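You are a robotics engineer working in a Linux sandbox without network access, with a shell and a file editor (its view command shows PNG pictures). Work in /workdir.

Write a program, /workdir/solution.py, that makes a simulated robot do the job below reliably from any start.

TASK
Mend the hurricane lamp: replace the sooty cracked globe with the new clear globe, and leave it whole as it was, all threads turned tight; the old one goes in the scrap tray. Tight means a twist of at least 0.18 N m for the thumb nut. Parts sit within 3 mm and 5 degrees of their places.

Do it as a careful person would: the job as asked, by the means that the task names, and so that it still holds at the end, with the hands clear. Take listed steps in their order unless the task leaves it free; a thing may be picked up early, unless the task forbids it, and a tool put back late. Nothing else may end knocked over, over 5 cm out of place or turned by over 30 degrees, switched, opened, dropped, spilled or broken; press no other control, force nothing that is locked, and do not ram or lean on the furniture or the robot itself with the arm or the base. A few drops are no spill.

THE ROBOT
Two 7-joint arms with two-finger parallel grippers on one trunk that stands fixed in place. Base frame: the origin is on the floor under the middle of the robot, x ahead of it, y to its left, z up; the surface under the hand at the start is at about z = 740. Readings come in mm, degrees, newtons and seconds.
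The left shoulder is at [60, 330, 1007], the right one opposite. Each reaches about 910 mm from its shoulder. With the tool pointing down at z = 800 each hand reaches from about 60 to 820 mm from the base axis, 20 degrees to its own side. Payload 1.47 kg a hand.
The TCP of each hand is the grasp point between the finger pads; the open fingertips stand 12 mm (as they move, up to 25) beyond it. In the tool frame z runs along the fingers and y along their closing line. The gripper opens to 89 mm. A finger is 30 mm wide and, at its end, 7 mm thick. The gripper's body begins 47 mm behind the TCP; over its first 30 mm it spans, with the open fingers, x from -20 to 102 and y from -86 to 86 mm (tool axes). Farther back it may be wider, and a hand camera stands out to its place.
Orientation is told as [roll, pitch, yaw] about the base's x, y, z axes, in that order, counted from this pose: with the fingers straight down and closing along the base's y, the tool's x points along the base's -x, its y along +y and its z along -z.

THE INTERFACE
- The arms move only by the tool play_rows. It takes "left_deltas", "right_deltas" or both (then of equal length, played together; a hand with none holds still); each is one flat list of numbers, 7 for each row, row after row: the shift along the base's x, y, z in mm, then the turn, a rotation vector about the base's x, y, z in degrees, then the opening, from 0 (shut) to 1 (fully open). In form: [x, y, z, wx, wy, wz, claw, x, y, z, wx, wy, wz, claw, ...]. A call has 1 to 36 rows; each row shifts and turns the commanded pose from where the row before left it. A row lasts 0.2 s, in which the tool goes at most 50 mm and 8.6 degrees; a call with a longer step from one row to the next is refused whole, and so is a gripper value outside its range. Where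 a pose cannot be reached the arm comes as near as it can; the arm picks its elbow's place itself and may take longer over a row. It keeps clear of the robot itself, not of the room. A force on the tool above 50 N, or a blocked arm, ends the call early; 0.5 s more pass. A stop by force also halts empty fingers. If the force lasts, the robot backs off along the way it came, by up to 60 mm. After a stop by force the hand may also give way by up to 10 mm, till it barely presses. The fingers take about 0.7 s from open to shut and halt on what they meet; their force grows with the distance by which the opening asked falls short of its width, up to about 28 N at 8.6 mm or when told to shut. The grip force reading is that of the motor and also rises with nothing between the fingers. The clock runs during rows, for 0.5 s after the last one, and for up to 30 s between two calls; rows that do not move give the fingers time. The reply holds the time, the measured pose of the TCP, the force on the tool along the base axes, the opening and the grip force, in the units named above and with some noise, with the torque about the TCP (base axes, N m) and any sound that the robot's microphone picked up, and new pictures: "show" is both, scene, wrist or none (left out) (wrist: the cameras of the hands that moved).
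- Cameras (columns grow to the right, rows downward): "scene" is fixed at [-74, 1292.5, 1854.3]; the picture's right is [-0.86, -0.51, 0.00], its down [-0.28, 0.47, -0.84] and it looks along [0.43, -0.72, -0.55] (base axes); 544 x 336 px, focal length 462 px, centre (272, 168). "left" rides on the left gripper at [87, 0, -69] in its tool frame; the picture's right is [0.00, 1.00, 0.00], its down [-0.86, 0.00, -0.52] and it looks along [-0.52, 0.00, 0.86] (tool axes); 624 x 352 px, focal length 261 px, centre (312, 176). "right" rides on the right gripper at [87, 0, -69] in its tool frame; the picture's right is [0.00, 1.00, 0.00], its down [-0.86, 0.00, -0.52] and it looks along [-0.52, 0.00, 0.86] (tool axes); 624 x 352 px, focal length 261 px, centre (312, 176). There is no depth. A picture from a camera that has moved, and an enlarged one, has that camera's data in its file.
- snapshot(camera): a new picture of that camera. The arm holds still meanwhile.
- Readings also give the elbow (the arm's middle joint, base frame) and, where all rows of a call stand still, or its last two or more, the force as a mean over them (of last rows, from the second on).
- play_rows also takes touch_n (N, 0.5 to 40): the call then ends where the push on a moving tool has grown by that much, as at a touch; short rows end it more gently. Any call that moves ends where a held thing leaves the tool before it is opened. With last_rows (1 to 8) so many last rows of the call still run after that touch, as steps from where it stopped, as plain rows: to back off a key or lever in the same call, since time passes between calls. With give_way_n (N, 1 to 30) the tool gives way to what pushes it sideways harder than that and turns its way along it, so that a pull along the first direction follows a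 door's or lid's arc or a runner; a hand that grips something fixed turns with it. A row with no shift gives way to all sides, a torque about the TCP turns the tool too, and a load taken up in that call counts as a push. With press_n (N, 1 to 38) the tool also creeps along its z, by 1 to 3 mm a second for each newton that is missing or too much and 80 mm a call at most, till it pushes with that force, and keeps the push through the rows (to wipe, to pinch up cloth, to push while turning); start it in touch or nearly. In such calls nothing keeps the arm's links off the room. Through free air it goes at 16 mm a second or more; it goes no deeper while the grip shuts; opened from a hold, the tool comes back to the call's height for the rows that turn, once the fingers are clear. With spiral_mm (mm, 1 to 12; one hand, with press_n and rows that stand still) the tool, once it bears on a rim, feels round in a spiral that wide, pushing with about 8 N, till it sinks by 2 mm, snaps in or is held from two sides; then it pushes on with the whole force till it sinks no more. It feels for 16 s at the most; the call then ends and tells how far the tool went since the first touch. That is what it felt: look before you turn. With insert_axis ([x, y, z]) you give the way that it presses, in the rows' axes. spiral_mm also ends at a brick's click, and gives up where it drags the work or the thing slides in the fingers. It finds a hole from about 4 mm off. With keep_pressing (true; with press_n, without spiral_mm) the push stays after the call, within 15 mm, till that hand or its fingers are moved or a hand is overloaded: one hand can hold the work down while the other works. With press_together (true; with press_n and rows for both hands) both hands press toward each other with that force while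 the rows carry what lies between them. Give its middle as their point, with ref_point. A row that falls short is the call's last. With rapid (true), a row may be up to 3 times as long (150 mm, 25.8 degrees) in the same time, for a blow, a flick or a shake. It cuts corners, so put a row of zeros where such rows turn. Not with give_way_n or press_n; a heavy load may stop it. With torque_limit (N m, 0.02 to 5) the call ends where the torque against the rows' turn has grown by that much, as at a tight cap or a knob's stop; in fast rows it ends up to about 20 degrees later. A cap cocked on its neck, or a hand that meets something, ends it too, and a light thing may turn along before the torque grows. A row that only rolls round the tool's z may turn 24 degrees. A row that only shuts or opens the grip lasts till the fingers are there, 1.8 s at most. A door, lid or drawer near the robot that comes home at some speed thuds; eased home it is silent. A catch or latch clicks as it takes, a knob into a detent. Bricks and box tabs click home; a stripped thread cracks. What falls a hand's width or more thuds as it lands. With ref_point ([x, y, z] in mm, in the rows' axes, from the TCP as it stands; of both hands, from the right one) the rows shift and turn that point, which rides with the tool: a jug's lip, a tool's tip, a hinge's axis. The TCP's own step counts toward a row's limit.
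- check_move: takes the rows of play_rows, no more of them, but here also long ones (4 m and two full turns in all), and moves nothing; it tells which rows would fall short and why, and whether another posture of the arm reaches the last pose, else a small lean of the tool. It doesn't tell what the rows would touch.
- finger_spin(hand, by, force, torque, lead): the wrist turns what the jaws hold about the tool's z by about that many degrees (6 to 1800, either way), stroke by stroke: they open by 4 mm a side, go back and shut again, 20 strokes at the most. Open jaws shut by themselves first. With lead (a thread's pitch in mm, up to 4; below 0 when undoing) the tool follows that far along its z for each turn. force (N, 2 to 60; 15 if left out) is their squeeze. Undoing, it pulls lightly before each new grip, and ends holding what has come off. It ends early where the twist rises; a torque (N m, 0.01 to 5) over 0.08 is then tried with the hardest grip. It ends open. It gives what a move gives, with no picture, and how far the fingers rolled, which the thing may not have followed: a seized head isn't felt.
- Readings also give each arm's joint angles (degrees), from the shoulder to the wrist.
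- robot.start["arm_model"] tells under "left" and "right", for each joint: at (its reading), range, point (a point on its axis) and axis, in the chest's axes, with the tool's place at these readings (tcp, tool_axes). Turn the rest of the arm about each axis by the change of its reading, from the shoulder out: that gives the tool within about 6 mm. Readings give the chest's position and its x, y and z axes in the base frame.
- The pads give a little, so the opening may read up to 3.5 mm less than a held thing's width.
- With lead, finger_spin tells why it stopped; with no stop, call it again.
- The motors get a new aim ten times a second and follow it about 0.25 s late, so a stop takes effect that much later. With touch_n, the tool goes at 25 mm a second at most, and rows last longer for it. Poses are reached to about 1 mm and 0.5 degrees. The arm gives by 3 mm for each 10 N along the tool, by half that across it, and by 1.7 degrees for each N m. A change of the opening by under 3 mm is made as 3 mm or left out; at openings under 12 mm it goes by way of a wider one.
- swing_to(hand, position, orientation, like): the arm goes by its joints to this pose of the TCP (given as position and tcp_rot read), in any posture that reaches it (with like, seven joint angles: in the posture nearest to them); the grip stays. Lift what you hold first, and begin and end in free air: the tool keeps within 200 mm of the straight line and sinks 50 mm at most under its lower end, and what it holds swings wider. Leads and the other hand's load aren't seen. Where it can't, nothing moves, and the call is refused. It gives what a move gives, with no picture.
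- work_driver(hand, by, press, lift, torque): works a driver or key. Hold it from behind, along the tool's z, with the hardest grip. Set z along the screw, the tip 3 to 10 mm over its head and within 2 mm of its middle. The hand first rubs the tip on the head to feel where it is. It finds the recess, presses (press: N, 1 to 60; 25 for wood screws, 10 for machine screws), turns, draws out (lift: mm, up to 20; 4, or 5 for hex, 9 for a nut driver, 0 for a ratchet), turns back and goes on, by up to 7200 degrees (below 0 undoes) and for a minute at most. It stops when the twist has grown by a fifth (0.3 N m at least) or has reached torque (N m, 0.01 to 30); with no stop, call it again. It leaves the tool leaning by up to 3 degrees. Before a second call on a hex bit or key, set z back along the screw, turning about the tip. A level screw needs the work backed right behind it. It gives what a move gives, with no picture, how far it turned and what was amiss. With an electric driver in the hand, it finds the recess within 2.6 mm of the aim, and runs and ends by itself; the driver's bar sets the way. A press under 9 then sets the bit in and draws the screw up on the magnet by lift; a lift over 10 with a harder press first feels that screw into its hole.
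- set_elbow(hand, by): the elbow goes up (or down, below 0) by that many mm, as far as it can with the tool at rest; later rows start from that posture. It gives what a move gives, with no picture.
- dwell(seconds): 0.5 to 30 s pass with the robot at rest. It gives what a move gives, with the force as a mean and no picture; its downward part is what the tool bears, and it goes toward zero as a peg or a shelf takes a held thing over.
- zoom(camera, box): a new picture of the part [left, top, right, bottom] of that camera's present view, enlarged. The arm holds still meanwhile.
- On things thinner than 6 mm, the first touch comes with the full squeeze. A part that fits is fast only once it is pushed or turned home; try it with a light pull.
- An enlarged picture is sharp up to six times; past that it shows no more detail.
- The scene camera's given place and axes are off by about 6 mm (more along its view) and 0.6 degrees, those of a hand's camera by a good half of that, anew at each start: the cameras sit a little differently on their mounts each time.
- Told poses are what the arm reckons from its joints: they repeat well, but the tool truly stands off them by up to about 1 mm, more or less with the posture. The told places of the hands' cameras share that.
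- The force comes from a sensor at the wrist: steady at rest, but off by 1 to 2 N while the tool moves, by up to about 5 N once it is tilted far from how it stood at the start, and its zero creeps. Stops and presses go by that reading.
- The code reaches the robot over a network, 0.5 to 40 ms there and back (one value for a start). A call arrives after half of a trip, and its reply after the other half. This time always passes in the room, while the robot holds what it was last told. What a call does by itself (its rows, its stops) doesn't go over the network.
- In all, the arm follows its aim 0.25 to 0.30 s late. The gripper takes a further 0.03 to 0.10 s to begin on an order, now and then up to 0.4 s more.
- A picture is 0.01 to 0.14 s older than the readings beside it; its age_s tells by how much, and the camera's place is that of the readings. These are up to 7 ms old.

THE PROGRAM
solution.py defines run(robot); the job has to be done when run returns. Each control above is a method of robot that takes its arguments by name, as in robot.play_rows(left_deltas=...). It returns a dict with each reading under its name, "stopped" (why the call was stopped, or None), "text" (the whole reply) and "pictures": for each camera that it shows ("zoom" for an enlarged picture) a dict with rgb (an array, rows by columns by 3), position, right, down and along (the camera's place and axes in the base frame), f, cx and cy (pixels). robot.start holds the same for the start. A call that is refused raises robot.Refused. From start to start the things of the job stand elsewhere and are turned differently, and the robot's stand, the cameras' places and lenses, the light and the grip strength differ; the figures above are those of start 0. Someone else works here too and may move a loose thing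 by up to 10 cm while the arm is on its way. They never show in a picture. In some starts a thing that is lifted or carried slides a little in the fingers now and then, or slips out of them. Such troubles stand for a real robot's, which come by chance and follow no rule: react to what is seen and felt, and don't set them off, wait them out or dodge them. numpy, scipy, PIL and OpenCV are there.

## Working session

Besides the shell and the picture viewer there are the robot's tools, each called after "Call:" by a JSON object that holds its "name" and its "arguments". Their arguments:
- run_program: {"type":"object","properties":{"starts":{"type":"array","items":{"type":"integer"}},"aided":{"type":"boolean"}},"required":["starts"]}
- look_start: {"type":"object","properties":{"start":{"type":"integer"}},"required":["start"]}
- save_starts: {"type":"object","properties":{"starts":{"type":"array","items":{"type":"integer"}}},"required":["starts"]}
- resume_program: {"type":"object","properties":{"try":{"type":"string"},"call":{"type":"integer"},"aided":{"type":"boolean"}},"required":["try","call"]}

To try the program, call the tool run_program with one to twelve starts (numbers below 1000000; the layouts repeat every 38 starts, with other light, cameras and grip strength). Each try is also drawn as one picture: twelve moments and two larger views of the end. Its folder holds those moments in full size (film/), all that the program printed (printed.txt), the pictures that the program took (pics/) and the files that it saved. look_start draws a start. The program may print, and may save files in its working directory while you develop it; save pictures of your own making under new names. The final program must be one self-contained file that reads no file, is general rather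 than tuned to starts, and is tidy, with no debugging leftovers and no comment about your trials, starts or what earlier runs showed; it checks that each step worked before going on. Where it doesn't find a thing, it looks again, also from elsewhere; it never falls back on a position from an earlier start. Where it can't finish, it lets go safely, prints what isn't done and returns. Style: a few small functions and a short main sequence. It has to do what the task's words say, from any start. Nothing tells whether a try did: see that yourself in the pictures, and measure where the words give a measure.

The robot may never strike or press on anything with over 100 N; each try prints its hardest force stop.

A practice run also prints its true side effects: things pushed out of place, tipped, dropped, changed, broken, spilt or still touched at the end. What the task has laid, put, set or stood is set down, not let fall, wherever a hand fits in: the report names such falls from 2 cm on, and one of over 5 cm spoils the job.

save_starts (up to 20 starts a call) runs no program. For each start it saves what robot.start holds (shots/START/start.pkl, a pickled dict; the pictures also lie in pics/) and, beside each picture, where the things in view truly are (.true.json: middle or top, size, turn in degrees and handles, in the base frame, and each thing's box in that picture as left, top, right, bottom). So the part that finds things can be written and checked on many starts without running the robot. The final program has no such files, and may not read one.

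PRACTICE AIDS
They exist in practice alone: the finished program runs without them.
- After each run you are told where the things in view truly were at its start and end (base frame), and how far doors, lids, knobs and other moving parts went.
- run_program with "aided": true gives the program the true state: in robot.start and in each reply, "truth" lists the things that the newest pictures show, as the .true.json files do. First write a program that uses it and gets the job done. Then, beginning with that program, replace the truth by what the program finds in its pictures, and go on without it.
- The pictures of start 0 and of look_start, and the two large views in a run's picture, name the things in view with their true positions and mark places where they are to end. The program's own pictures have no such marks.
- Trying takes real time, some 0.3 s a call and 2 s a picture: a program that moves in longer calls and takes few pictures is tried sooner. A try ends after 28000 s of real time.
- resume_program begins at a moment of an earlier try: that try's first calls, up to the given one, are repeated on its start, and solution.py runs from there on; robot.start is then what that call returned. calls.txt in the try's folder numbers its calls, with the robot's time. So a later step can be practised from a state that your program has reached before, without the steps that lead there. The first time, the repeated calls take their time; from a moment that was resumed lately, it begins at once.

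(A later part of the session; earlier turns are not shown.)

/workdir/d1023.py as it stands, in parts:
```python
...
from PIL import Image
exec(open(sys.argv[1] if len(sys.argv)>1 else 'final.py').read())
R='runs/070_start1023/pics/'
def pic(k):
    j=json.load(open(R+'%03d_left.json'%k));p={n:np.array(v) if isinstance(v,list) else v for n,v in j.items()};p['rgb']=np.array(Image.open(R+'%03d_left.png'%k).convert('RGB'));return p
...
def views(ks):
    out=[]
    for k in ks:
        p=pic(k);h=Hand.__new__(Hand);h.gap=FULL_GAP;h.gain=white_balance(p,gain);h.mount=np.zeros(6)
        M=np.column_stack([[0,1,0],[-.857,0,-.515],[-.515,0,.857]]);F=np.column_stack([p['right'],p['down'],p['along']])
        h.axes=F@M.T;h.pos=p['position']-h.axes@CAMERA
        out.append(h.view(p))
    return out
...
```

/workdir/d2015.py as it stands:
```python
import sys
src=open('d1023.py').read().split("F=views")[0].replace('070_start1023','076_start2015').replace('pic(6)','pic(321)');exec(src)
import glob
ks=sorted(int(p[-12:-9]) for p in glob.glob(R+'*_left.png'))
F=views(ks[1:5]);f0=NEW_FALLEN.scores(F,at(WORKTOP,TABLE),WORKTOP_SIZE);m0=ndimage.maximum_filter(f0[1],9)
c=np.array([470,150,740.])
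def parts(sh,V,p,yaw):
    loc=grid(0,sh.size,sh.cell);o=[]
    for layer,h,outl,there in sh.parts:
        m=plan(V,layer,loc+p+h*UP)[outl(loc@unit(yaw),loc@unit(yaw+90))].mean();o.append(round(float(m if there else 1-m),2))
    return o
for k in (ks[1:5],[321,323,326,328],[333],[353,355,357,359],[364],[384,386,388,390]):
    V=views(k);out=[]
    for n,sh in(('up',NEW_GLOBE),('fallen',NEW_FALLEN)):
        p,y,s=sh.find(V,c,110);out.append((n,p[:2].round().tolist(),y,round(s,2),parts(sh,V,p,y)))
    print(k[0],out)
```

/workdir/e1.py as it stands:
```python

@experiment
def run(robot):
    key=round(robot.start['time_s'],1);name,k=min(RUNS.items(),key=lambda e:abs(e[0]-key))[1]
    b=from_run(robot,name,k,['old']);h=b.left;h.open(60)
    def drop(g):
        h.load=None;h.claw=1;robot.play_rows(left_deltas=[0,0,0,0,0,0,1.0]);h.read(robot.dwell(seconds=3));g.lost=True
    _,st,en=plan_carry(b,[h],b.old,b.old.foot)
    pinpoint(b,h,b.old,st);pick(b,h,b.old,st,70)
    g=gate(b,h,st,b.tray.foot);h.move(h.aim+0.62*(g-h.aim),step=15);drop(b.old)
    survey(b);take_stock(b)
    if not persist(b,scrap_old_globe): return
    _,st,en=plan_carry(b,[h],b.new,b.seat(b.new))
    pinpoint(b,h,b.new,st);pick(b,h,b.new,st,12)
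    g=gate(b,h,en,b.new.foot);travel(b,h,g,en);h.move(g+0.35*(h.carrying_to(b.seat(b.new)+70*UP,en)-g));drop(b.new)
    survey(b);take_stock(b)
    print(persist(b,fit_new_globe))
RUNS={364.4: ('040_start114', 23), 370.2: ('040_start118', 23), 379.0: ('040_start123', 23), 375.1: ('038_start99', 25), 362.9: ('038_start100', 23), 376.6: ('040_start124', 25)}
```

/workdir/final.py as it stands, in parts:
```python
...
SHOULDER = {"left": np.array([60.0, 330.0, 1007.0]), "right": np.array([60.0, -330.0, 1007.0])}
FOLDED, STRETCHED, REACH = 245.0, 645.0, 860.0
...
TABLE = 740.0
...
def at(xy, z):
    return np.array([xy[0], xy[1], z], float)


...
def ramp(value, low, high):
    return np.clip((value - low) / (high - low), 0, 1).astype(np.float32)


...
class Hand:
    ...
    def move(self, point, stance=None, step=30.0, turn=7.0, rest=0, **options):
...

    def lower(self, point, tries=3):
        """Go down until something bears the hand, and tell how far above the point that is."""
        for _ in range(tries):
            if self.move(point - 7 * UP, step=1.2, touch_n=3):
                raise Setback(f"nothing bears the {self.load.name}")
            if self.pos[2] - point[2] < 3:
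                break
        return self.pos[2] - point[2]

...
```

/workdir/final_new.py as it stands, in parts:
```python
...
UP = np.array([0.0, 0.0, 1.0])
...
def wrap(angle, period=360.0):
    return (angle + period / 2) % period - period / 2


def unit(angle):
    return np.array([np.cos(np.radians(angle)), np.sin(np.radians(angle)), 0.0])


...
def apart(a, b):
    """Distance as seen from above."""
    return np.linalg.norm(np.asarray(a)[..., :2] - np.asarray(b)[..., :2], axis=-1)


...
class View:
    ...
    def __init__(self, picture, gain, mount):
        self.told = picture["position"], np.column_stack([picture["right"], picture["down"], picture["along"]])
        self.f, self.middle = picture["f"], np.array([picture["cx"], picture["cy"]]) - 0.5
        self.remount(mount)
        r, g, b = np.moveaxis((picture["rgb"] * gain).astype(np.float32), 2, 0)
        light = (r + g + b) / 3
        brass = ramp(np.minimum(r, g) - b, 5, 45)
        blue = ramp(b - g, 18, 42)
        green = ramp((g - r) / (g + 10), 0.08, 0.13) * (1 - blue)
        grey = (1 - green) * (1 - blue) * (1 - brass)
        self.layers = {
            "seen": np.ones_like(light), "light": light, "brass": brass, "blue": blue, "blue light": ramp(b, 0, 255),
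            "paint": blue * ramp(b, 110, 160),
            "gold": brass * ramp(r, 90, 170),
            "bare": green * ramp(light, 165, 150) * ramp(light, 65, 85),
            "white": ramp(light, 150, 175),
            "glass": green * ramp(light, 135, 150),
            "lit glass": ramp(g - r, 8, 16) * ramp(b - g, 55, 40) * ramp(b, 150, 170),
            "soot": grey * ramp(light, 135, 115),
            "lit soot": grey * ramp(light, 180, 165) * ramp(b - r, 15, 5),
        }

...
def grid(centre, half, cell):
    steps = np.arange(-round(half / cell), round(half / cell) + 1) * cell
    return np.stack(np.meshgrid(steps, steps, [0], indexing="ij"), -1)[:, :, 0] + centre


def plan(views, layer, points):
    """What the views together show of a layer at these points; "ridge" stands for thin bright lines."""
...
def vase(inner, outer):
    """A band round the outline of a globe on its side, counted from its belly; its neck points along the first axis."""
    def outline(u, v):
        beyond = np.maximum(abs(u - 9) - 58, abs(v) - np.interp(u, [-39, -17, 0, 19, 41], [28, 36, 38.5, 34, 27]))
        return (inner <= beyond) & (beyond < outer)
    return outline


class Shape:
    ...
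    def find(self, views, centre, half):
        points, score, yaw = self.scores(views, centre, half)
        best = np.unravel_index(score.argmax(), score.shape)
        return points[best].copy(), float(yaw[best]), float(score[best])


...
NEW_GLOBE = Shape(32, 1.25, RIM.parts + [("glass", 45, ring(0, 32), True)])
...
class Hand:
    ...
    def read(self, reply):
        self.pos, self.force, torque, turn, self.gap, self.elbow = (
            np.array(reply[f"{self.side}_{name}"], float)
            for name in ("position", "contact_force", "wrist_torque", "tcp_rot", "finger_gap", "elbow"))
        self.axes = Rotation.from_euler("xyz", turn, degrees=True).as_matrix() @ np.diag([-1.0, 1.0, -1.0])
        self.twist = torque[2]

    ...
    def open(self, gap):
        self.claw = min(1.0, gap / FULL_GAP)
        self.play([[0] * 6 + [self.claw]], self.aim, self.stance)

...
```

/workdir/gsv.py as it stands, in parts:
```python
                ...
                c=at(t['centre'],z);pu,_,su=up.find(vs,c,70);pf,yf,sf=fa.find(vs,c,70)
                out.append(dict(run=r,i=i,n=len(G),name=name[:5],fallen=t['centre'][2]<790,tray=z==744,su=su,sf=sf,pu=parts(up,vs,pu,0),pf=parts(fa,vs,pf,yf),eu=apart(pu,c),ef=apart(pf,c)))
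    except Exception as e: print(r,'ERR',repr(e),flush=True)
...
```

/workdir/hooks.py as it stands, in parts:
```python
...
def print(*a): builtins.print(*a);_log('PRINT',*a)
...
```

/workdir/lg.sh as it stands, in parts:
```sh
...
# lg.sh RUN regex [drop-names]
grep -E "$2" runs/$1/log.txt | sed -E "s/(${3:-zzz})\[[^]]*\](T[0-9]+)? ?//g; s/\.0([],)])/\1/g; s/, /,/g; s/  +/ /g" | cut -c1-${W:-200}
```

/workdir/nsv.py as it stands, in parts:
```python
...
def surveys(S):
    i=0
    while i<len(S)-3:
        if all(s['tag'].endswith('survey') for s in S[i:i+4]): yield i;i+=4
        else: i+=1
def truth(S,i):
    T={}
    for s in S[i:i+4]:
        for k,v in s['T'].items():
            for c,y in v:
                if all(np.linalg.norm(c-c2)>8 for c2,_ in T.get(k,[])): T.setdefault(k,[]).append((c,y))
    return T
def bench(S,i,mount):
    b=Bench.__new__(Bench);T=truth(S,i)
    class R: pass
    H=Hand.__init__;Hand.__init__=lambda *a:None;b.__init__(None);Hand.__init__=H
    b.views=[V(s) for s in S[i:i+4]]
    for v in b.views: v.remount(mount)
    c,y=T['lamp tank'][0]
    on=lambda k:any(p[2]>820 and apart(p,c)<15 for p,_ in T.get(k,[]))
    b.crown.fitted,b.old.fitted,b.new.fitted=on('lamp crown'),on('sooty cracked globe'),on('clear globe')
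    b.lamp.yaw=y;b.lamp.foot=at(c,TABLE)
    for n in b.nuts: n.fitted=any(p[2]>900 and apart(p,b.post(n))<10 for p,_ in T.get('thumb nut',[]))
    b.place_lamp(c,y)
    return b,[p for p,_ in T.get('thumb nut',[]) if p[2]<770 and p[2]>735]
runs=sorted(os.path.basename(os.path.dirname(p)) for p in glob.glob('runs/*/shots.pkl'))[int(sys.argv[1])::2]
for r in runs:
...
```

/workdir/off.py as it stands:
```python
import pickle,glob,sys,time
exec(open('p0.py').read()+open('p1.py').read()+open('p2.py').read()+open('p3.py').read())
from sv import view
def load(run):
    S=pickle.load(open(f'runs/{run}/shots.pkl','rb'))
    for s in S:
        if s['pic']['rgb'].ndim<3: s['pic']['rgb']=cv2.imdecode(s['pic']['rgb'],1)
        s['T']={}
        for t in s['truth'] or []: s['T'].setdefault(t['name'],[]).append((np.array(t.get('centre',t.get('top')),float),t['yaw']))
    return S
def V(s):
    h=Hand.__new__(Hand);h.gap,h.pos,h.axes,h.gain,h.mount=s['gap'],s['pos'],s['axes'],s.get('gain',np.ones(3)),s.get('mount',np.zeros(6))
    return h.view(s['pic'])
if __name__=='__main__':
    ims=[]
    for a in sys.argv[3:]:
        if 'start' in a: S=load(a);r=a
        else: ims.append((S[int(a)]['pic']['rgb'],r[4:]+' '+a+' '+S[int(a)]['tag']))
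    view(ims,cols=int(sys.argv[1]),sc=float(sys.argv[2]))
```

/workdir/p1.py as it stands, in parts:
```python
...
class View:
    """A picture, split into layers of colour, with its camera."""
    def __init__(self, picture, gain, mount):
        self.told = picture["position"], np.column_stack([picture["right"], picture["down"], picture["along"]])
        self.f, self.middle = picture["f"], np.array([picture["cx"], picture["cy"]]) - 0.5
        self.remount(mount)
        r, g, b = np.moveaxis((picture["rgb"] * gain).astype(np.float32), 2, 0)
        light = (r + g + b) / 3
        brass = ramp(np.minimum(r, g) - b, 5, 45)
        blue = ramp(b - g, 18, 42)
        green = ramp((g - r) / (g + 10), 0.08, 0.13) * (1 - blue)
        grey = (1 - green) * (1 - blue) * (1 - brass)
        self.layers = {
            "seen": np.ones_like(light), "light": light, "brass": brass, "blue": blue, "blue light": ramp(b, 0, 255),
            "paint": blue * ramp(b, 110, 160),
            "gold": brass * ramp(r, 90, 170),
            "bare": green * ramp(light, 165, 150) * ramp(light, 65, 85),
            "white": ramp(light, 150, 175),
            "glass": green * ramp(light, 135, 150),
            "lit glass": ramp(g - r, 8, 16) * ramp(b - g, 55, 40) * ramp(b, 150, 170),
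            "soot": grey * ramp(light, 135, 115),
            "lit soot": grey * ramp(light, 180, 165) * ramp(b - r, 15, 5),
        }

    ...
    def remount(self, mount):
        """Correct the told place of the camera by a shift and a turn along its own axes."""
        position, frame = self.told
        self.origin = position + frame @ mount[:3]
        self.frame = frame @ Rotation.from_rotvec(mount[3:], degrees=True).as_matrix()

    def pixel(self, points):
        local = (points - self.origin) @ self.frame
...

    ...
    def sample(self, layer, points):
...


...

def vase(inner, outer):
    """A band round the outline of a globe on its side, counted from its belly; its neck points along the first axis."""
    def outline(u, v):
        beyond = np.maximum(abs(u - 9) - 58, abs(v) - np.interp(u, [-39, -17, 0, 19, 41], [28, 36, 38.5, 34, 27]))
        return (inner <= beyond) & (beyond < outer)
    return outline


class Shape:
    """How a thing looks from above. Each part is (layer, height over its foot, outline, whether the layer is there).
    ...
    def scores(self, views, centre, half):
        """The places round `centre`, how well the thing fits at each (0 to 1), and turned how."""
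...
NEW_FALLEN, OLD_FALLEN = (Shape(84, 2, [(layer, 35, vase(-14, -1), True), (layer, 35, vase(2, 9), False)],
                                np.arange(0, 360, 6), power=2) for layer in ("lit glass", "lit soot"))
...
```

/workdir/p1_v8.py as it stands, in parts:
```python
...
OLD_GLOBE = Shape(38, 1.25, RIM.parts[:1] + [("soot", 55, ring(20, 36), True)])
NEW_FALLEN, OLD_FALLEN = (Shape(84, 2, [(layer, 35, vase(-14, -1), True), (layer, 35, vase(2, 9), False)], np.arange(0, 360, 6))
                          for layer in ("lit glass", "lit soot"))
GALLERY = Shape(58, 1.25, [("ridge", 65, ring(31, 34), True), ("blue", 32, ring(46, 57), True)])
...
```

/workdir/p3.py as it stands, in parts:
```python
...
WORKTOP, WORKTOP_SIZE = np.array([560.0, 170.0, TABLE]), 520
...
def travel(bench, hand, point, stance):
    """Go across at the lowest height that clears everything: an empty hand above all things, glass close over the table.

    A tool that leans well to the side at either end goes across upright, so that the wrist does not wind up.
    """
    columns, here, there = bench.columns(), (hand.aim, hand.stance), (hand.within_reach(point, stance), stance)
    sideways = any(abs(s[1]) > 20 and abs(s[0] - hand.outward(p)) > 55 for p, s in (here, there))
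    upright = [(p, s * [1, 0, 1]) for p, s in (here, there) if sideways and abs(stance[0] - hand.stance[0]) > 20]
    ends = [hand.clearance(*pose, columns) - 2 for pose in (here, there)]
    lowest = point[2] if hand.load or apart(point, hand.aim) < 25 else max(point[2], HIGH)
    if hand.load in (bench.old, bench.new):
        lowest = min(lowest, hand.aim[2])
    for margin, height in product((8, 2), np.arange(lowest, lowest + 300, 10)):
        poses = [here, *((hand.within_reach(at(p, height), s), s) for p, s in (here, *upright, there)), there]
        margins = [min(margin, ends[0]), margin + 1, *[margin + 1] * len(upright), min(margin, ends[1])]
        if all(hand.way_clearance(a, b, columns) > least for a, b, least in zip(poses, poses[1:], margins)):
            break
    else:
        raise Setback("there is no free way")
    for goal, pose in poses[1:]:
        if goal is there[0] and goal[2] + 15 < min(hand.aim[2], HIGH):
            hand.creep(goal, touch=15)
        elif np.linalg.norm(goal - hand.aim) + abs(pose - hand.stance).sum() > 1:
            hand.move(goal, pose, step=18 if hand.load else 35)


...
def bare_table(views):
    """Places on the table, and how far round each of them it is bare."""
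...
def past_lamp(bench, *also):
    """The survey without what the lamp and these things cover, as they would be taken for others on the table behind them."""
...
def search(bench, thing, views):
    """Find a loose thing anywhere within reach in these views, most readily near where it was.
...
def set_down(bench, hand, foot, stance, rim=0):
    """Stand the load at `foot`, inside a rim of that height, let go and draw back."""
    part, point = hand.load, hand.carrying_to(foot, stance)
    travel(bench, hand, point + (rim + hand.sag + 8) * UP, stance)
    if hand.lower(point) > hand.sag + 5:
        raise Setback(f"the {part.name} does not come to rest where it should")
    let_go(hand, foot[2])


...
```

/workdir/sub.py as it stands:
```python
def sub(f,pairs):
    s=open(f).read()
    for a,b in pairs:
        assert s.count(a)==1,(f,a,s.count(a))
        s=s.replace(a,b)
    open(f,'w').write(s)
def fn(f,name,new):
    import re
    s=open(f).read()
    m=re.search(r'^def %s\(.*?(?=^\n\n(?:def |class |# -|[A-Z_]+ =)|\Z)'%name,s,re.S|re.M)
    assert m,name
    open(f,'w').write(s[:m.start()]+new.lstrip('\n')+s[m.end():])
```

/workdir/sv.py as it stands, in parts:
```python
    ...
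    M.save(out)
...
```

```bash
cd /workdir; sed -i "s/ef=apart(pf,c)))/ef=apart(pf,c),cam=apart(vs[0].origin,c),yf=yf,map=plan(vs,fa.parts[0][0],grid(c+35*UP,160,2)).astype(np.float16)))/" gsv.py
(OMP_NUM_THREADS=1 timeout 560 python gsv.py 0 & OMP_NUM_THREADS=1 timeout 560 python gsv.py 1; wait) | grep -v IndexError | tail -5
cat > gv.py <<'E'
import pickle
exec(open('final_new.py').read())
D=[x for x in pickle.load(open('g0.pkl','rb'))+pickle.load(open('g1.pkl','rb')) if x['n']==4 or x['cam']<60]
src=open('d1023.py').read().split("F=views")[0].replace('070_start1023','076_start2015').replace('pic(6)','pic(321)').replace("exec(open(sys","#");exec(src)
for k in ([321,323,326,328],[333],[353,355,357,359],[364]):
    V=views(k);c=np.array([483,154,740.]);D.append(dict(run='2015',name='clear',n=len(k),fallen=False,su=NEW_GLOBE.find(V,c,30)[2],map=plan(V,'lit glass',grid(c+35*UP,160,2))))
loc=grid(0,84,2);band,out=vase(-14,-1),vase(2,9)
seg=lambda a,b:(lambda u,v:band(u,v)&(a<=u)&(u<b))
masks={}
for n,o in dict(all=band,out=out,foot=seg(-99,-22),neck=seg(40,99),mid=seg(-22,40)).items():
    masks[n]=[(lambda m:m/m.sum())(o(loc@unit(y),loc@unit(y+90))) for y in range(0,360,12)]
pts=grid(np.zeros(3),160,2);near=apart(pts,(0,0))<70
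V_={'sq':lambda s:(s['all']*s['out'])**2,'foot*neck*all':lambda s:s['foot']*s['neck']*s['all']*s['out'],'foot*neck':lambda s:s['foot']*s['neck']*s['out'],'neck*all':lambda s:s['neck']*s['all']*s['out']}
rng=np.random.default_rng(0)
D=[x for x in D if x['fallen'] and (x['name']=='clear' or rng.random()<0.4) or not x['fallen'] and (x['su']<0.5 or rng.random()<0.15)]
for x in D:
    m=x['map'].astype(np.float32);s={n:np.array([cv2.filter2D(m,-1,k) for k in ks]) for n,ks in masks.items()};s['out']=1-s['out']
    for n,f in V_.items():
        r=f(s)*near;j=np.unravel_index(r.argmax(),r.shape);x[n]=float(r[j]);x[n+'e']=float(apart(pts[j[1:]],(0,0)));x[n+'y']=abs(wrap(j[0]*12-x.get('yf',0)))
q=lambda x:np.round(np.percentile(x,[0,10,50,100]),2).tolist()
for n in V_:
    print(n)
    for name,k,f in product(('clear','sooty'),(4,1),(False,True)):
        d=[x for x in D if (x['name'],x['n'],x['fallen'])==(name,k,f)]
        if d: print('  ',name,k,'fallen' if f else 'up    ',len(d),'score',q([x[n] for x in d]),'margin',q([(x[n]-x['su'])*(1 if f else -1) for x in d])[:2],*(['err',q([x[n+'e'] for x in d])[2:],'dyaw',max(x[n+'y'] for x in d)] if f else []))
E
OMP_NUM_THREADS=2 timeout 300 python gv.py
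```

```text
012_start34 ERR KeyError('side')
012_start37 ERR KeyError('side')
012_start5 ERR KeyError('side')
012_start9 ERR KeyError('side')
012_start7 ERR KeyError('side')
sq
   clear 4 up     102 score [0.06, 0.16, 0.24, 0.37] margin [0.07, 0.12]
   clear 4 fallen 10 score [0.31, 0.51, 0.59, 0.71] margin [0.04, 0.46] err [10.0, 14.42] dyaw 6.0
   clear 1 up     2 score [0.28, 0.28, 0.28, 0.28] margin [0.03, 0.03]
   clear 1 fallen 4 score [0.19, 0.34, 0.73, 0.8] margin [0.18, 0.26] err [7.61, 8.49] dyaw 6.0
   sooty 4 up     18 score [0.16, 0.16, 0.3, 0.36] margin [0.22, 0.28]
   sooty 4 fallen 24 score [0.39, 0.4, 0.48, 0.67] margin [0.14, 0.17] err [9.57, 14.0] dyaw 174.0
   sooty 1 fallen 43 score [0.49, 0.58, 0.71, 0.85] margin [0.23, 0.31] err [7.21, 8.25] dyaw 6.0
foot*neck*all
   clear 4 up     102 score [0.01, 0.02, 0.08, 0.36] margin [0.15, 0.27]
   clear 4 fallen 10 score [0.41, 0.41, 0.5, 0.58] margin [0.21, 0.37] err [10.0, 11.66] dyaw 12.0
   clear 1 up     2 score [0.03, 0.03, 0.04, 0.04] margin [0.27, 0.28]
   clear 1 fallen 4 score [0.05, 0.17, 0.62, 0.8] margin [0.03, 0.16] err [7.85, 10.0] dyaw 6.0
   sooty 4 up     18 score [0.04, 0.05, 0.17, 0.29] margin [0.39, 0.39]
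   sooty 4 fallen 24 score [0.35, 0.4, 0.42, 0.65] margin [0.16, 0.18] err [8.94, 14.0] dyaw 174.0
   sooty 1 fallen 43 score [0.34, 0.41, 0.61, 0.8] margin [0.09, 0.14] err [7.21, 8.94] dyaw 6.0
foot*neck
   clear 4 up     102 score [0.03, 0.08, 0.17, 0.42] margin [0.09, 0.18]
   clear 4 fallen 10 score [0.49, 0.49, 0.56, 0.64] margin [0.23, 0.44] err [10.0, 14.42] dyaw 12.0
   clear 1 up     2 score [0.14, 0.14, 0.14, 0.14] margin [0.17, 0.18]
   clear 1 fallen 4 score [0.1, 0.24, 0.68, 0.82] margin [0.09, 0.22] err [7.85, 10.0] dyaw 6.0
   sooty 4 up     18 score [0.11, 0.11, 0.28, 0.4] margin [0.28, 0.31]
   sooty 4 fallen 24 score [0.45, 0.48, 0.52, 0.72] margin [0.23, 0.26] err [10.1, 14.0] dyaw 174.0
   sooty 1 fallen 43 score [0.45, 0.53, 0.7, 0.85] margin [0.21, 0.25] err [7.21, 8.94] dyaw 6.0
neck*all
   clear 4 up     102 score [0.09, 0.23, 0.33, 0.48] margin [-0.04, 0.03]
   clear 4 fallen 10 score [0.52, 0.52, 0.6, 0.7] margin [0.26, 0.47] err [12.81, 12.81] dyaw 168.0
   clear 1 up     2 score [0.3, 0.3, 0.31, 0.31] margin [-0.01, 0.0]
   clear 1 fallen 4 score [0.14, 0.29, 0.73, 0.82] margin [0.13, 0.25] err [8.16, 10.2] dyaw 6.0
   sooty 4 up     18 score [0.27, 0.29, 0.45, 0.48] margin [0.09, 0.15]
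   sooty 4 fallen 24 score [0.49, 0.51, 0.57, 0.74] margin [0.24, 0.27] err [13.08, 31.62] dyaw 174.0
   sooty 1 fallen 43 score [0.53, 0.65, 0.7, 0.84] margin [0.2, 0.32] err [7.21, 12.81] dyaw 174.0
```

```bash
cd /workdir; python - <<'E'
from off import *
D=[x for x in pickle.load(open('g0.pkl','rb'))+pickle.load(open('g1.pkl','rb')) if x['n']==1 and x['cam']<60 and x['name']=='clear']
from PIL import Image
im=Image.new('RGB',(1248,352))
D.sort(key=lambda x:x['sf'])
for x in D: print(x['run'],x['i'],round(x['sf'],2),round(x['cam']),x['pf'])
for k,x in enumerate(D[:2]):
    S=load(x['run']);im.paste(Image.fromarray(S[x['i']]['pic']['rgb']),(624*k,0));print(S[x['i']]['gain'],S[x['i']]['T'].get('clear globe'))
im.save('vend.png')
E
```

```text
045_start116 10 0.19 10 [0.45, 0.98]
045_start116 9 0.7 12 [0.85, 0.98]
060_start154 36 0.78 6 [0.97, 0.91]
045_start116 11 0.92 7 [0.98, 0.98]
[1.13636364 1.04918033 1.0862069 ] [(array([413., 369., 776.]), -45.0)]
[1.1627907  1.09401709 1.13513514] [(array([689., 126., 776.]), -92.0)]
```

View /workdir/vend.png

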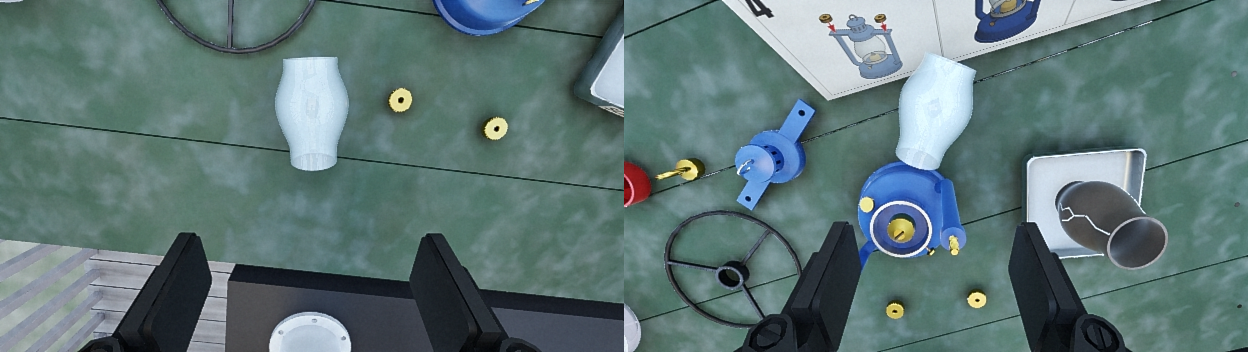

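```bash
cd /workdir; python - <<'E'
from off import *
D=[x for x in pickle.load(open('g0.pkl','rb'))+pickle.load(open('g1.pkl','rb')) if x['name']=='clear' and x['fallen'] and (x['n']==4 or x['cam']<60)]
seen=set()
def px(s,c,r):
    v=V(s);P=grid(c,r,3);m=v.sample('seen',P)>0.9
    if m.mean()<0.9: return None
    p=v.pixel(P)[m].round().astype(int);raw=np.median(s['pic']['rgb'][p[:,1],p[:,0]],0);w=raw*s['gain'];return '%s g-r %d b-r %d'%(w.round().astype(int).tolist(),w[1]-w[0],w[2]-w[0])
for x in D:
    if x['n']==4 and x['run'] in seen: continue
    seen.add(x['run']);S=load(x['run'])
    for s in S[x['i']:x['i']+x['n']][:2]:
        if 'clear globe' in s['T']:
            t=s['T'].get('scrap tray');print(x['run'],x['n'],'globe',px(s,s['T']['clear globe'][0][0],18),'| tray',px(s,at(t[0][0]+45*unit(t[0][1]+135),744),6) if t else None)
E
```

```text
044_start116 4 globe None | tray [254, 268, 272] g-r 14 b-r 18
044_start116 4 globe [180, 195, 213] g-r 15 b-r 33 | tray [203, 210, 232] g-r 7 b-r 28
043_start116 4 globe None | tray [240, 249, 277] g-r 9 b-r 36
043_start116 4 globe [227, 240, 266] g-r 13 b-r 39 | tray [219, 225, 250] g-r 5 b-r 30
045_start116 4 globe None | tray [240, 254, 265] g-r 13 b-r 24
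045_start116 4 globe [216, 231, 255] g-r 15 b-r 39 | tray [244, 253, 271] g-r 8 b-r 27
045_start116 1 globe [255, 267, 289] g-r 12 b-r 34 | tray [241, 242, 267] g-r 1 b-r 26
045_start116 1 globe [233, 238, 263] g-r 5 b-r 29 | tray None
045_start116 1 globe [240, 258, 283] g-r 18 b-r 43 | tray None
060_start154 4 globe None | tray [205, 216, 223] g-r 11 b-r 18
060_start154 4 globe None | tray [195, 209, 220] g-r 13 b-r 25
060_start154 1 globe [194, 219, 233] g-r 25 b-r 39 | tray [68, 69, 69] g-r 1 b-r 1
```

```bash
cd /workdir; cp p1_v8.py p1.py; python - <<'E'
from sub import *
sub('p1.py',[
('''def vase(inner, outer):
    """A band round the outline of a globe on its side, counted from its belly; its neck points along the first axis."""
''','''def vase(inner, outer, along=(-99, 99)):
    """A stretch of a band round the outline of a globe on its side; the first axis points from its belly to its neck."""
'''),
('return (inner <= beyond) & (beyond < outer)','return (inner <= beyond) & (beyond < outer) & (along[0] <= u) & (u < along[1])'),
('''NEW_FALLEN, OLD_FALLEN = (Shape(84, 2, [(layer, 35, vase(-14, -1), True), (layer, 35, vase(2, 9), False)], np.arange(0, 360, 6))
                          for layer in ("lit glass", "lit soot"))''','''NEW_FALLEN, OLD_FALLEN = (Shape(84, 2, [(layer, 35, vase(-14, -1, (-99, -22)), True), (layer, 35, vase(-14, -1, (40, 99)), True),
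                                        (layer, 35, vase(2, 9), False)], np.arange(0, 360, 6))
                          for layer in ("lit glass", "lit soot"))'''),
])
E
cat > gg.py <<'E'
import re
src=open('nsv.py').read().split('runs=sorted')[0];exec(src)
_vi=View.__init__
def vi(self,picture,gain,mount):
    _vi(self,picture,gain,mount);r,g,b=np.moveaxis((picture['rgb']*gain).astype(np.float32),2,0)
    self.layers['glare']=np.maximum(self.layers['lit glass'],ramp((r+g+b)/3,225,240)*ramp(b-g,55,40))
View.__init__=vi
mk=lambda l:Shape(84,2,[(l,*p[1:]) for p in NEW_FALLEN.parts],np.arange(0,360,15))
VAR={'B':mk('lit glass'),'C':mk('glare')}
G=pickle.load(open('g0.pkl','rb'))+pickle.load(open('g1.pkl','rb'))
want={}
for x in G:
    if x['name']=='clear' and x['i']>0 and (x['n']==4 and (x['fallen'] or x['su']<0.6 or x['i']>27) or x['n']==1 and x['cam']<60): want.setdefault(x['run'],[]).append(x)
C=at(WORKTOP,TABLE)
for r in sorted(want)[int(sys.argv[1])::2]:
    try:
        S=load(r);m=[s for s in S if s['side']=='left'][-1]['mount']
        F=S if list(surveys(S))[:1]==[0] and truth(S,0)['lamp crown'][0][0][2]>900 else load(sorted(os.path.basename(p) for p in glob.glob('runs/*_'+r.split('_')[1]))[0])
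        b0,_=bench(F,0,m);b0.new.foot=at(truth(F,0)['clear globe'][0][0],TABLE);fv=past_lamp(b0,b0.new)
        places,free=bare_table(fv);low,high=places[free>20].min(0)-35,places[free>20].max(0)+35
        ok=lambda p:np.all((low<p)&(p<high),-1)&(np.minimum(*(apart(p,s) for s in SHOULDER.values()))<REACH)
        sup={k:ndimage.maximum_filter(sh.scores(fv,C,WORKTOP_SIZE)[1],9) for k,sh in VAR.items()}
        for x in want[r][:4]:
            vs=[V(s) for s in S[x['i']:x['i']+x['n']]]
            for v in vs: v.remount(m)
            c=[s['T']['clear globe'][0][0] for s in S[x['i']:x['i']+x['n']] if 'clear globe' in s['T']][0];o=[]
            for k,sh in VAR.items():
                p,s,_=sh.scores(vs,C,WORKTOP_SIZE);d=s*ok(p)-sup[k];n=apart(p,c)<45;j=np.unravel_index((d*~n).argmax(),d.shape)
                o.append('%s here %.2f else %.2f @%d,%d'%(k,d[n].max(),d[j],*p[j][:2]))
            print(r,x['i'],x['n'],'FALLEN' if x['fallen'] else 'up','su %.2f'%x['su'],*o,flush=True)
    except Exception as e: print(r,'ERR',repr(e),flush=True)
E
(OMP_NUM_THREADS=1 timeout 570 python gg.py 0 > n0.txt & OMP_NUM_THREADS=1 timeout 570 python gg.py 1 > n1.txt; wait); cat n0.txt n1.txt | grep -c ' up '; cat n0.txt n1.txt | grep -E 'FALLEN|ERR' | cut -c1-130; cat n0.txt n1.txt | grep ' up ' | python -c "
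import sys,re
R=[]
for l in sys.stdin:
    su=float(re.search(r'su (\S+)',l)[1]);m=[su-max(float(a),float(b)) for a,b in re.findall(r'here (\S+) else (\S+)',l)];R.append((m,l.strip()))
for k in(0,1):
    R.sort(key=lambda r:r[0][k]);print('BC'[k],[round(r[0][k],2) for r in R[:10]]);print(R[0][1]);print(R[1][1])
"
```

```text
97
043_start116 3 4 FALLEN su 0.03 B here 0.47 else 0.16 @714,164 C here 0.62 else 0.28 @544,678
045_start116 9 1 FALLEN su 0.02 B here 0.44 else 0.19 @848,316 C here 0.71 else 0.47 @742,94
045_start116 10 1 FALLEN su 0.01 B here 0.07 else 0.08 @488,374 C here 0.33 else 0.17 @506,376
045_start116 11 1 FALLEN su 0.05 B here 0.92 else 0.37 @372,410 C here 0.93 else 0.37 @372,410
060_start154 32 4 FALLEN su 0.27 B here 0.47 else 0.09 @378,-214 C here 0.46 else 0.11 @342,-258
060_start154 36 1 FALLEN su 0.30 B here 0.86 else 0.18 @474,-258 C here 0.86 else 0.18 @474,-258
044_start116 5 4 FALLEN su 0.03 B here 0.44 else 0.18 @714,164 C here 0.57 else 0.33 @812,210
044_start116 10 4 FALLEN su 0.04 B here 0.56 else 0.17 @716,162 C here 0.68 else 0.30 @544,676
044_start116 15 4 FALLEN su 0.03 B here 0.41 else 0.14 @714,164 C here 0.58 else 0.25 @792,166
044_start116 20 4 FALLEN su 0.03 B here 0.44 else 0.14 @714,164 C here 0.58 else 0.30 @548,678
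B [-0.06, 0.14, 0.14, 0.2, 0.21, 0.21, 0.23, 0.24, 0.25, 0.26]
054_start123 9 4 up su 0.30 B here 0.11 else 0.36 @704,148 C here 0.11 else 0.36 @704,148
054_start123 5 4 up su 0.34 B here 0.14 else 0.20 @722,160 C here 0.14 else 0.20 @722,160
C [-0.06, 0.14, 0.14, 0.2, 0.21, 0.23, 0.24, 0.24, 0.26, 0.27]
054_start123 9 4 up su 0.30 B here 0.11 else 0.36 @704,148 C here 0.11 else 0.36 @704,148
054_start123 5 4 up su 0.34 B here 0.14 else 0.20 @722,160 C here 0.14 else 0.20 @722,160
```

```bash
cd /workdir; python - <<'E'
from sub import *
sub('p1.py',[('"lit glass": ramp(g - r, 8, 16) * ramp','"lit glass": np.maximum(ramp(g - r, 8, 16), ramp(light, 225, 240)) * ramp')])
E
cat exp.py e1.py > x.py; ./mk.sh x.py; awk '{ if (length($0)>132) print FILENAME": "FNR": "length($0) }' final.py; for i in 0 1 2 3; do cp p$i.py p${i}_v9.py; done;  OMP_NUM_THREADS=1 python d2015.py final.py | cut -c1-170; grep ' 364.4 ' runs/040_start114/calls.txt; grep ' 370.2 ' runs/040_start118/calls.txt; grep ' 379.0 ' runs/040_start123/calls.txt; grep ' 362.9 ' runs/038_start100/calls.txt
```

```text
1481 final.py
6 [('up', [411.0, 79.0], 0.0, 0.49, [0.76, 0.86, 0.76]), ('fallen', [408.0, 68.0], 258.0, 0.12, [0.77, 0.17, 0.94])]
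321 [('up', [482.0, 154.0], 0.0, 0.37, [0.71, 0.85, 0.65]), ('fallen', [482.0, 142.0], 270.0, 0.14, [0.86, 0.17, 0.96])]
333 [('up', [484.0, 155.0], 0.0, 0.31, [0.9, 0.84, 0.43]), ('fallen', [562.0, 116.0], 156.0, 0.14, [0.29, 0.6, 0.8])]
353 [('up', [481.0, 152.0], 0.0, 0.39, [0.7, 0.8, 0.72]), ('fallen', [478.0, 162.0], 90.0, 0.15, [0.77, 0.21, 0.95])]
364 [('up', [484.0, 154.0], 0.0, 0.38, [0.98, 0.89, 0.45]), ('fallen', [564.0, 126.0], 162.0, 0.15, [0.3, 0.64, 0.78])]
384 [('up', [481.0, 152.0], 0.0, 0.45, [0.69, 0.86, 0.77]), ('fallen', [482.0, 132.0], 90.0, 0.08, [0.15, 0.59, 0.89])]
224 364.4 s play_rows
225 370.2 s play_rows
233 379.0 s play_rows
218 362.9 s play_rows
```

Call:
{"name": "resume_program", "arguments": {"try": "040_start114", "call": 224, "aided": true}}

```text
start 114: the program crashed; ended at 656 s after 132 calls; force stops 0; side effects: hurr globe on the floor; picture: runs/077_start114/film.png
truly, at the start (base frame, mm): lamp tank middle [490.0, 167.0, 831.0], turned -62.0 degrees; clear globe middle [505.0, 8.0, 795.0], turned -102.0 degrees; lamp crown middle [490.0, 167.0, 934.0], turned -62.0 degrees; thumb nut middle [458.0, 227.0, 918.0], turned -62.0 degrees; thumb nut middle [521.0, 107.0, 918.0], turned -62.0 degrees; sooty cracked globe middle [490.0, 167.0, 851.0], turned -62.0 degrees; scrap tray top [722.0, -61.0, 744.0], turned -85.0 degrees
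truly, at the end (base frame, mm): lamp tank middle [488.0, 166.0, 831.0], turned -61.0 degrees; clear globe middle [507.0, -119.0, 36.0], turned -142.0 degrees; lamp crown middle [562.0, 331.0, 776.0], turned -79.0 degrees; thumb nut middle [420.0, 331.0, 747.0], turned -19.0 degrees; thumb nut middle [341.0, 111.0, 747.0], turned -36.0 degrees; sooty cracked globe middle [721.0, -63.0, 799.0], turned -107.0 degrees
scrap old globe: the old globe is not where it was
Traceback (most recent call last):
  File "solution.py", line 1575, in run
    try: f(robot)
         ~^^^^^^^
  File "solution.py", line 1618, in run
    survey(b);take_stock(b)
              ~~~~~~~~~~^^^
  File "solution.py", line 1502, in g
    try: r=f(*a,**k)
           ~^^^^^^^^
  File "solution.py", line 819, in take_stock
    search(bench, part, table_views if part in bench.nuts else bench.views)
    ~~~~~~^^^^^^^^^^^^^^^^^^^^^^^^^^^^^^^^^^^^^^^^^^^^^^^^^^^^^^^^^^^^^^^^^
  File "solution.py", line 1502, in g
    try: r=f(*a,**k)
           ~^^^^^^^^
  File "solution.py", line 793, in search
    raise Setback(f"the {thing.name} is not in sight")
<run_path>.Setback: the new globe is not in sight
```

Call:
{"name": "resume_program", "arguments": {"try": "040_start118", "call": 225, "aided": true}}

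```text
start 118: the program ran to its end; ended at 1135 s after 261 calls; force stops 1, the hardest at 56 N; side effects: hurr globe is still touched; picture: runs/078_start118/film.png
truly, at the start (base frame, mm): lamp tank middle [585.0, 116.0, 831.0], turned -110.0 degrees; clear globe middle [536.0, -64.0, 795.0], turned 174.0 degrees; lamp crown middle [585.0, 116.0, 934.0], turned -110.0 degrees; thumb nut middle [609.0, 180.0, 918.0], turned -110.0 degrees; thumb nut middle [562.0, 52.0, 918.0], turned -110.0 degrees; sooty cracked globe middle [585.0, 116.0, 851.0], turned -110.0 degrees; scrap tray top [681.0, -167.0, 744.0], turned -9.0 degrees
truly, at the end (base frame, mm): lamp tank middle [583.0, 118.0, 831.0], turned -108.0 degrees; clear globe middle [376.0, -171.0, 794.0], turned -16.0 degrees; lamp crown middle [520.0, 289.0, 776.0], turned -93.0 degrees; thumb nut middle [440.0, 190.0, 747.0], turned -55.0 degrees; thumb nut middle [441.0, 50.0, 747.0], turned -154.0 degrees; sooty cracked globe middle [682.0, -170.0, 799.0], turned -172.0 degrees; scrap tray middle [680.0, -172.0, 752.0], turned -11.0 degrees
scrap old globe: something is in the way of the left hand
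fit new globe: stopped in row 12 (left hand): the force on the tool passed its limit at 56 N (the readings are from after the stop); the commanded pose is now the measured one
fit new globe: nothing bears the new globe
fit new globe: nothing bears the new globe
fit new globe: nothing bears the new globe
fit new globe: nothing bears the new globe
fit new globe: nothing bears the new globe
fit new globe: nothing bears the new globe
fit new globe: nothing bears the new globe
fit new globe: nothing bears the new globe
fit new globe: nothing bears the new globe
fit new globe: nothing bears the new globe
fit new globe: nothing bears the new globe
False
```

Call:
{"name": "resume_program", "arguments": {"try": "040_start123", "call": 233, "aided": true}}

```text
start 123: the program ran to its end; ended at 1702 s after 486 calls; force stops 5, the hardest at 70 N; side effects: hurr globe is still touched; hurr globe old was dropped, not set down; picture: runs/079_start123/film.png
truly, at the start (base frame, mm): lamp tank middle [670.0, 351.0, 831.0], turned -178.0 degrees; clear globe middle [465.0, 152.0, 795.0], turned 36.0 degrees; lamp crown middle [670.0, 351.0, 934.0], turned -178.0 degrees; thumb nut middle [738.0, 353.0, 918.0], turned -178.0 degrees; thumb nut middle [602.0, 348.0, 918.0], turned -178.0 degrees; sooty cracked globe middle [670.0, 351.0, 851.0], turned -178.0 degrees; scrap tray top [726.0, 186.0, 744.0], turned 88.0 degrees; perch ring middle [615.0, 620.0, 746.0], turned -90.0 degrees
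truly, at the end (base frame, mm): lamp tank middle [671.0, 347.0, 831.0], turned -174.0 degrees; clear globe middle [422.0, 220.0, 798.0], turned -42.0 degrees; lamp crown middle [535.0, 232.0, 776.0], turned -103.0 degrees; thumb nut middle [540.0, 449.0, 747.0], turned -142.0 degrees; thumb nut middle [500.0, 310.0, 747.0], turned 169.0 degrees; sooty cracked globe middle [756.0, 175.0, 780.0], turned 144.0 degrees; scrap tray middle [730.0, 185.0, 752.0], turned 89.0 degrees
fit new globe: stopped in row 13 (left hand): the force on the tool passed its limit at 57 N (the readings are from after the stop); the commanded pose is now the measured one
fit new globe: the new globe slipped out of the fingers
fit new globe: stopped in row 13 (left hand): the force on the tool passed its limit at 61 N (the readings are from after the stop); the commanded pose is now the measured one
fit new globe: nothing bears the new globe
fit new globe: nothing bears the new globe
fit new globe: stopped in row 13 (left hand): the force on the tool passed its limit at 62 N (the readings are from after the stop); the commanded pose is now the measured one
fit new globe: the new globe slipped out of the fingers
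fit new globe: stopped in row 13 (left hand): the force on the tool passed its limit at 70 N (the readings are from after the stop); the commanded pose is now the measured one
fit new globe: stopped in row 13 (left hand): the force on the tool passed its limit at 63 N (the readings are from after the stop); the commanded pose is now the measured one
fit new globe: nothing bears the new globe
fit new globe: nothing bears the new globe
fit new globe: the left hand fell short
False
```

Call:
{"name": "resume_program", "arguments": {"try": "038_start100", "call": 218, "aided": true}}

```text
start 100: the program ran to its end; ended at 1325 s after 347 calls; force stops 0; side effects: hurr globe on the floor; picture: runs/080_start100/film.png
truly, at the start (base frame, mm): lamp tank middle [629.0, 234.0, 831.0], turned -95.0 degrees; clear globe middle [474.0, -10.0, 795.0], turned 179.0 degrees; lamp crown middle [629.0, 234.0, 934.0], turned -95.0 degrees; thumb nut middle [636.0, 301.0, 918.0], turned -95.0 degrees; thumb nut middle [623.0, 166.0, 918.0], turned -95.0 degrees; sooty cracked globe middle [629.0, 234.0, 851.0], turned -95.0 degrees; scrap tray top [795.0, -49.0, 744.0], turned 67.0 degrees
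truly, at the end (base frame, mm): lamp tank middle [630.0, 237.0, 831.0], turned -94.0 degrees; clear globe middle [1017.0, 535.0, 38.0], turned -66.0 degrees; lamp crown middle [560.0, 410.0, 776.0], turned -79.0 degrees; thumb nut middle [481.0, 290.0, 747.0], turned -41.0 degrees; thumb nut middle [481.0, 171.0, 747.0], turned -95.0 degrees; sooty cracked globe middle [796.0, -47.0, 799.0], turned -72.0 degrees; scrap tray top [795.0, -49.0, 744.0], turned 67.0 degrees; scrap tray middle [795.0, -49.0, 752.0], turned 67.0 degrees; leaflet middle [1068.0, 183.0, 873.0], turned -92.0 degrees
fit new globe: the new globe is not in sight
fit new globe: the new globe is not in sight
fit new globe: the new globe is not in sight
fit new globe: the new globe is not in sight
fit new globe: the new globe is not in sight
fit new globe: the new globe is not in sight
fit new globe: the new globe is not in sight
fit new globe: the new globe is not in sight
fit new globe: the new globe is not in sight
fit new globe: the new globe is not in sight
fit new globe: the new globe is not in sight
fit new globe: the new globe is not in sight
False
```

```bash
cd /workdir; cp final.py final_new.py; cat p0_v8.py p1_v8.py p2_v8.py p3_v8.py > solution.py; awk '/> fit_new_globe/{f=1} f' runs/078_start118/log.txt | grep -E 'PRINT|! play|STOP|grasp|> pick|> set_down|lower|free_spot|fallen_grip|PIC' | sed -E 's/(tank|crown|nut|sooty|tray)\[[^]]*\](T[0-9]+)? ?//g; s/\.0([],)])/\1/g; s/, /,/g; s/  +/ /g' | cut -c1-260 | head -16; echo; awk '/> fit_new_globe/{f=1} f' runs/079_start123/log.txt | grep -E 'PRINT|! play|grasp|> pick|> set_down|lower|free_spot|fallen_grip|PIC' | sed -E 's/(tank|crown|nut|sooty|tray)\[[^]]*\](T[0-9]+)? ?//g; s/\.0([],)])/\1/g; s/, /,/g; s/  +/ /g' | cut -c1-290 | head -9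; for r in runs/04[4-9]* runs/05[0-8]*; do [ -f $r/log.txt ] && grep -q 'free_spot . .* globe 90' $r/log.txt && echo $r $(grep -o 'free_spot . .* globe 90' $r/log.txt | sort | uniq -c) "| $(cat $r/printed.txt | cut -c1-50 | uniq | head -4 | tr '\n' ';')"; done
```

```text
 735.6 PIC 20 call 136 snapshot clear[741,64,777,-2]T102 
 735.6 fallen_grip new globe -> (L,[-24,12,0])
 759.5 > pick L new globe [-24,12,0] 15
 764.5 grasp L new globe -> None pos [738.9,67.1,788.6] F [0.2,0.4,0.4] tw -0.01 gap 76.3 J [-1,62,38,65,-40,53,15]
 765.6 free_spot L new globe 12.0 -> ([700,270,740],[-5.36,12,0])
 765.6 > set_down L [700,270,740] [-5.36,12,0]
 775.3 lower L [703.03,269.99,788.6] -> -0.101 pos [703.2,269.4,788.5] F [0.4,0.7,0.3] tw 0 gap 76.3 J [-25,46,37,94,-40,40,24]
 790.2 PIC 21 call 158 snapshot clear[707,274,776,46]T101 
 790.2 fallen_grip new globe -> (L,[-6,0,0])
 816.0 > pick L new globe [-6,0,0] 15
 821.1 grasp L new globe -> None pos [759.3,271.7,770] F [0.1,0.5,0.2] tw 0 gap 52.4 J [-3,63,15,54,-15,65,5]
 822.1 free_spot L new globe 90 -> ([660,290,740],[-83.81,90,0])
 822.1 > set_down L [660,290,740] [-83.81,90,0]
 835.5 STOP call 170 stopped in row 12 (left hand): the force on the tool passed its limit at 56 N (the readings are from after the stop); the commanded pose is now the measured one [] [670.2,300.8,813.7]
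 835.5 ! play call 170 left stopped in row 12 (left hand): the force on the tool passed its limit at 56 N (the readings are from after the stop); the commanded pose is now the measured one to [660,290,784.4] [-83.81,90,0] pos [670.2,300.8,813.7] F [-1.2,-0.6,4
 835.5 PRINT fit new globe: stopped in row 12 (left hand): the force on the tool passed its limit at 56 N (the readings are from after the stop); the commanded pose is now the measured one

 529.2 PIC 11 call 57 snapshot clear[215,-9,766,103]T72 
 529.2 fallen_grip new globe -> (L,[-150,0,0])
 554.6 > pick L new globe [-150,0,0] 15
 559.7 grasp L new globe -> None pos [226.4,-6.3,786.9] F [2.1,-1.5,1.8] tw 0.08 gap 72.8 J [53,3,10,149,-1,28,-86]
 560.8 free_spot L new globe 0 -> ([420,410,740],[12.53,0,0])
 560.8 > set_down L [420,410,740] [12.53,0,0]
 572.1 lower L [419.8,410.76,786.9] -> 15.1 pos [421.1,410.4,802] F [1,-0.1,0.1] tw 0.01 gap 70.4 J [1,-1,-14,149,0,31,0]
 585.5 PIC 12 call 82 snapshot clear[436,434,777,-80]T102 
 585.5 fallen_grip new globe -> (L,[175.43,0,0])
runs/045_start116 1 free_spot L new globe 90 1 free_spot L old globe 90 | True;
runs/046_start114 1 free_spot L old globe 90 | scrap old globe: the left hand fell short;
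runs/050_start118 1 free_spot L old globe 90 | scrap old globe: the old globe will not stand;True;
runs/052_start118 1 free_spot L old globe 90 | True;
runs/053_start114 1 free_spot L old globe 90 | scrap old globe: the left hand fell short;
runs/055_start114 1 free_spot L old globe 90 | scrap old globe: the old globe is not where it was;Traceback (most recent call last):;  File "<frozen runpy>", line 203, in _run_module_;  File "<frozen runpy>", line 88, in _run_code;
```

```bash
cd /workdir; python - <<'E'
from sub import *
sub('p3.py',[('''    if hand.load in (bench.old, bench.new):
''','''    if hand.load in (bench.old, bench.new) and abs(stance[1] - hand.stance[1]) < 1:
'''),
('    if hand.lower(point) > hand.sag + 5:','    if hand.lower(point, beyond=60) > hand.sag + 5:')])
sub('p2.py',[('''    def lower(self, point, tries=3):
        """Go down until something bears the hand, and tell how far above the point that is."""
        for _ in range(tries):
            if self.move(point - 7 * UP, step=1.2, touch_n=3):
''','''    def lower(self, point, tries=3, beyond=7):
        """Go down until something bears the hand, at most so far beyond the point, and tell how far above the point that is."""
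        for _ in range(tries):
            if self.move(point - beyond * UP, step=1.2, touch_n=3):
''')])
E
cat exp.py e1.py > x.py; ./mk.sh x.py; awk '{ if (length($0)>132) print FILENAME": "FNR": "length($0) }' final.py
```

```text
1481 final.py
```

Call:
{"name": "resume_program", "arguments": {"try": "040_start118", "call": 225, "aided": true}}

```text
start 118: the program ran to its end; ended at 910 s after 237 calls; force stops 0; side effects: none; picture: runs/081_start118/film.png
truly, at the start (base frame, mm): lamp tank middle [585.0, 116.0, 831.0], turned -110.0 degrees; clear globe middle [536.0, -64.0, 795.0], turned 174.0 degrees; lamp crown middle [585.0, 116.0, 934.0], turned -110.0 degrees; thumb nut middle [609.0, 180.0, 918.0], turned -110.0 degrees; thumb nut middle [562.0, 52.0, 918.0], turned -110.0 degrees; sooty cracked globe middle [585.0, 116.0, 851.0], turned -110.0 degrees; scrap tray top [681.0, -167.0, 744.0], turned -9.0 degrees
truly, at the end (base frame, mm): lamp tank middle [584.0, 118.0, 831.0], turned -108.0 degrees; clear globe middle [585.0, 117.0, 851.0], turned 2.0 degrees; lamp crown middle [520.0, 289.0, 776.0], turned -93.0 degrees; thumb nut middle [440.0, 190.0, 747.0], turned -55.0 degrees; thumb nut middle [441.0, 50.0, 747.0], turned -154.0 degrees; sooty cracked globe middle [682.0, -166.0, 799.0], turned -54.0 degrees; scrap tray middle [681.0, -167.0, 752.0], turned -9.0 degrees; leaflet middle [948.0, 27.0, 873.0], turned -109.0 degrees
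True
```

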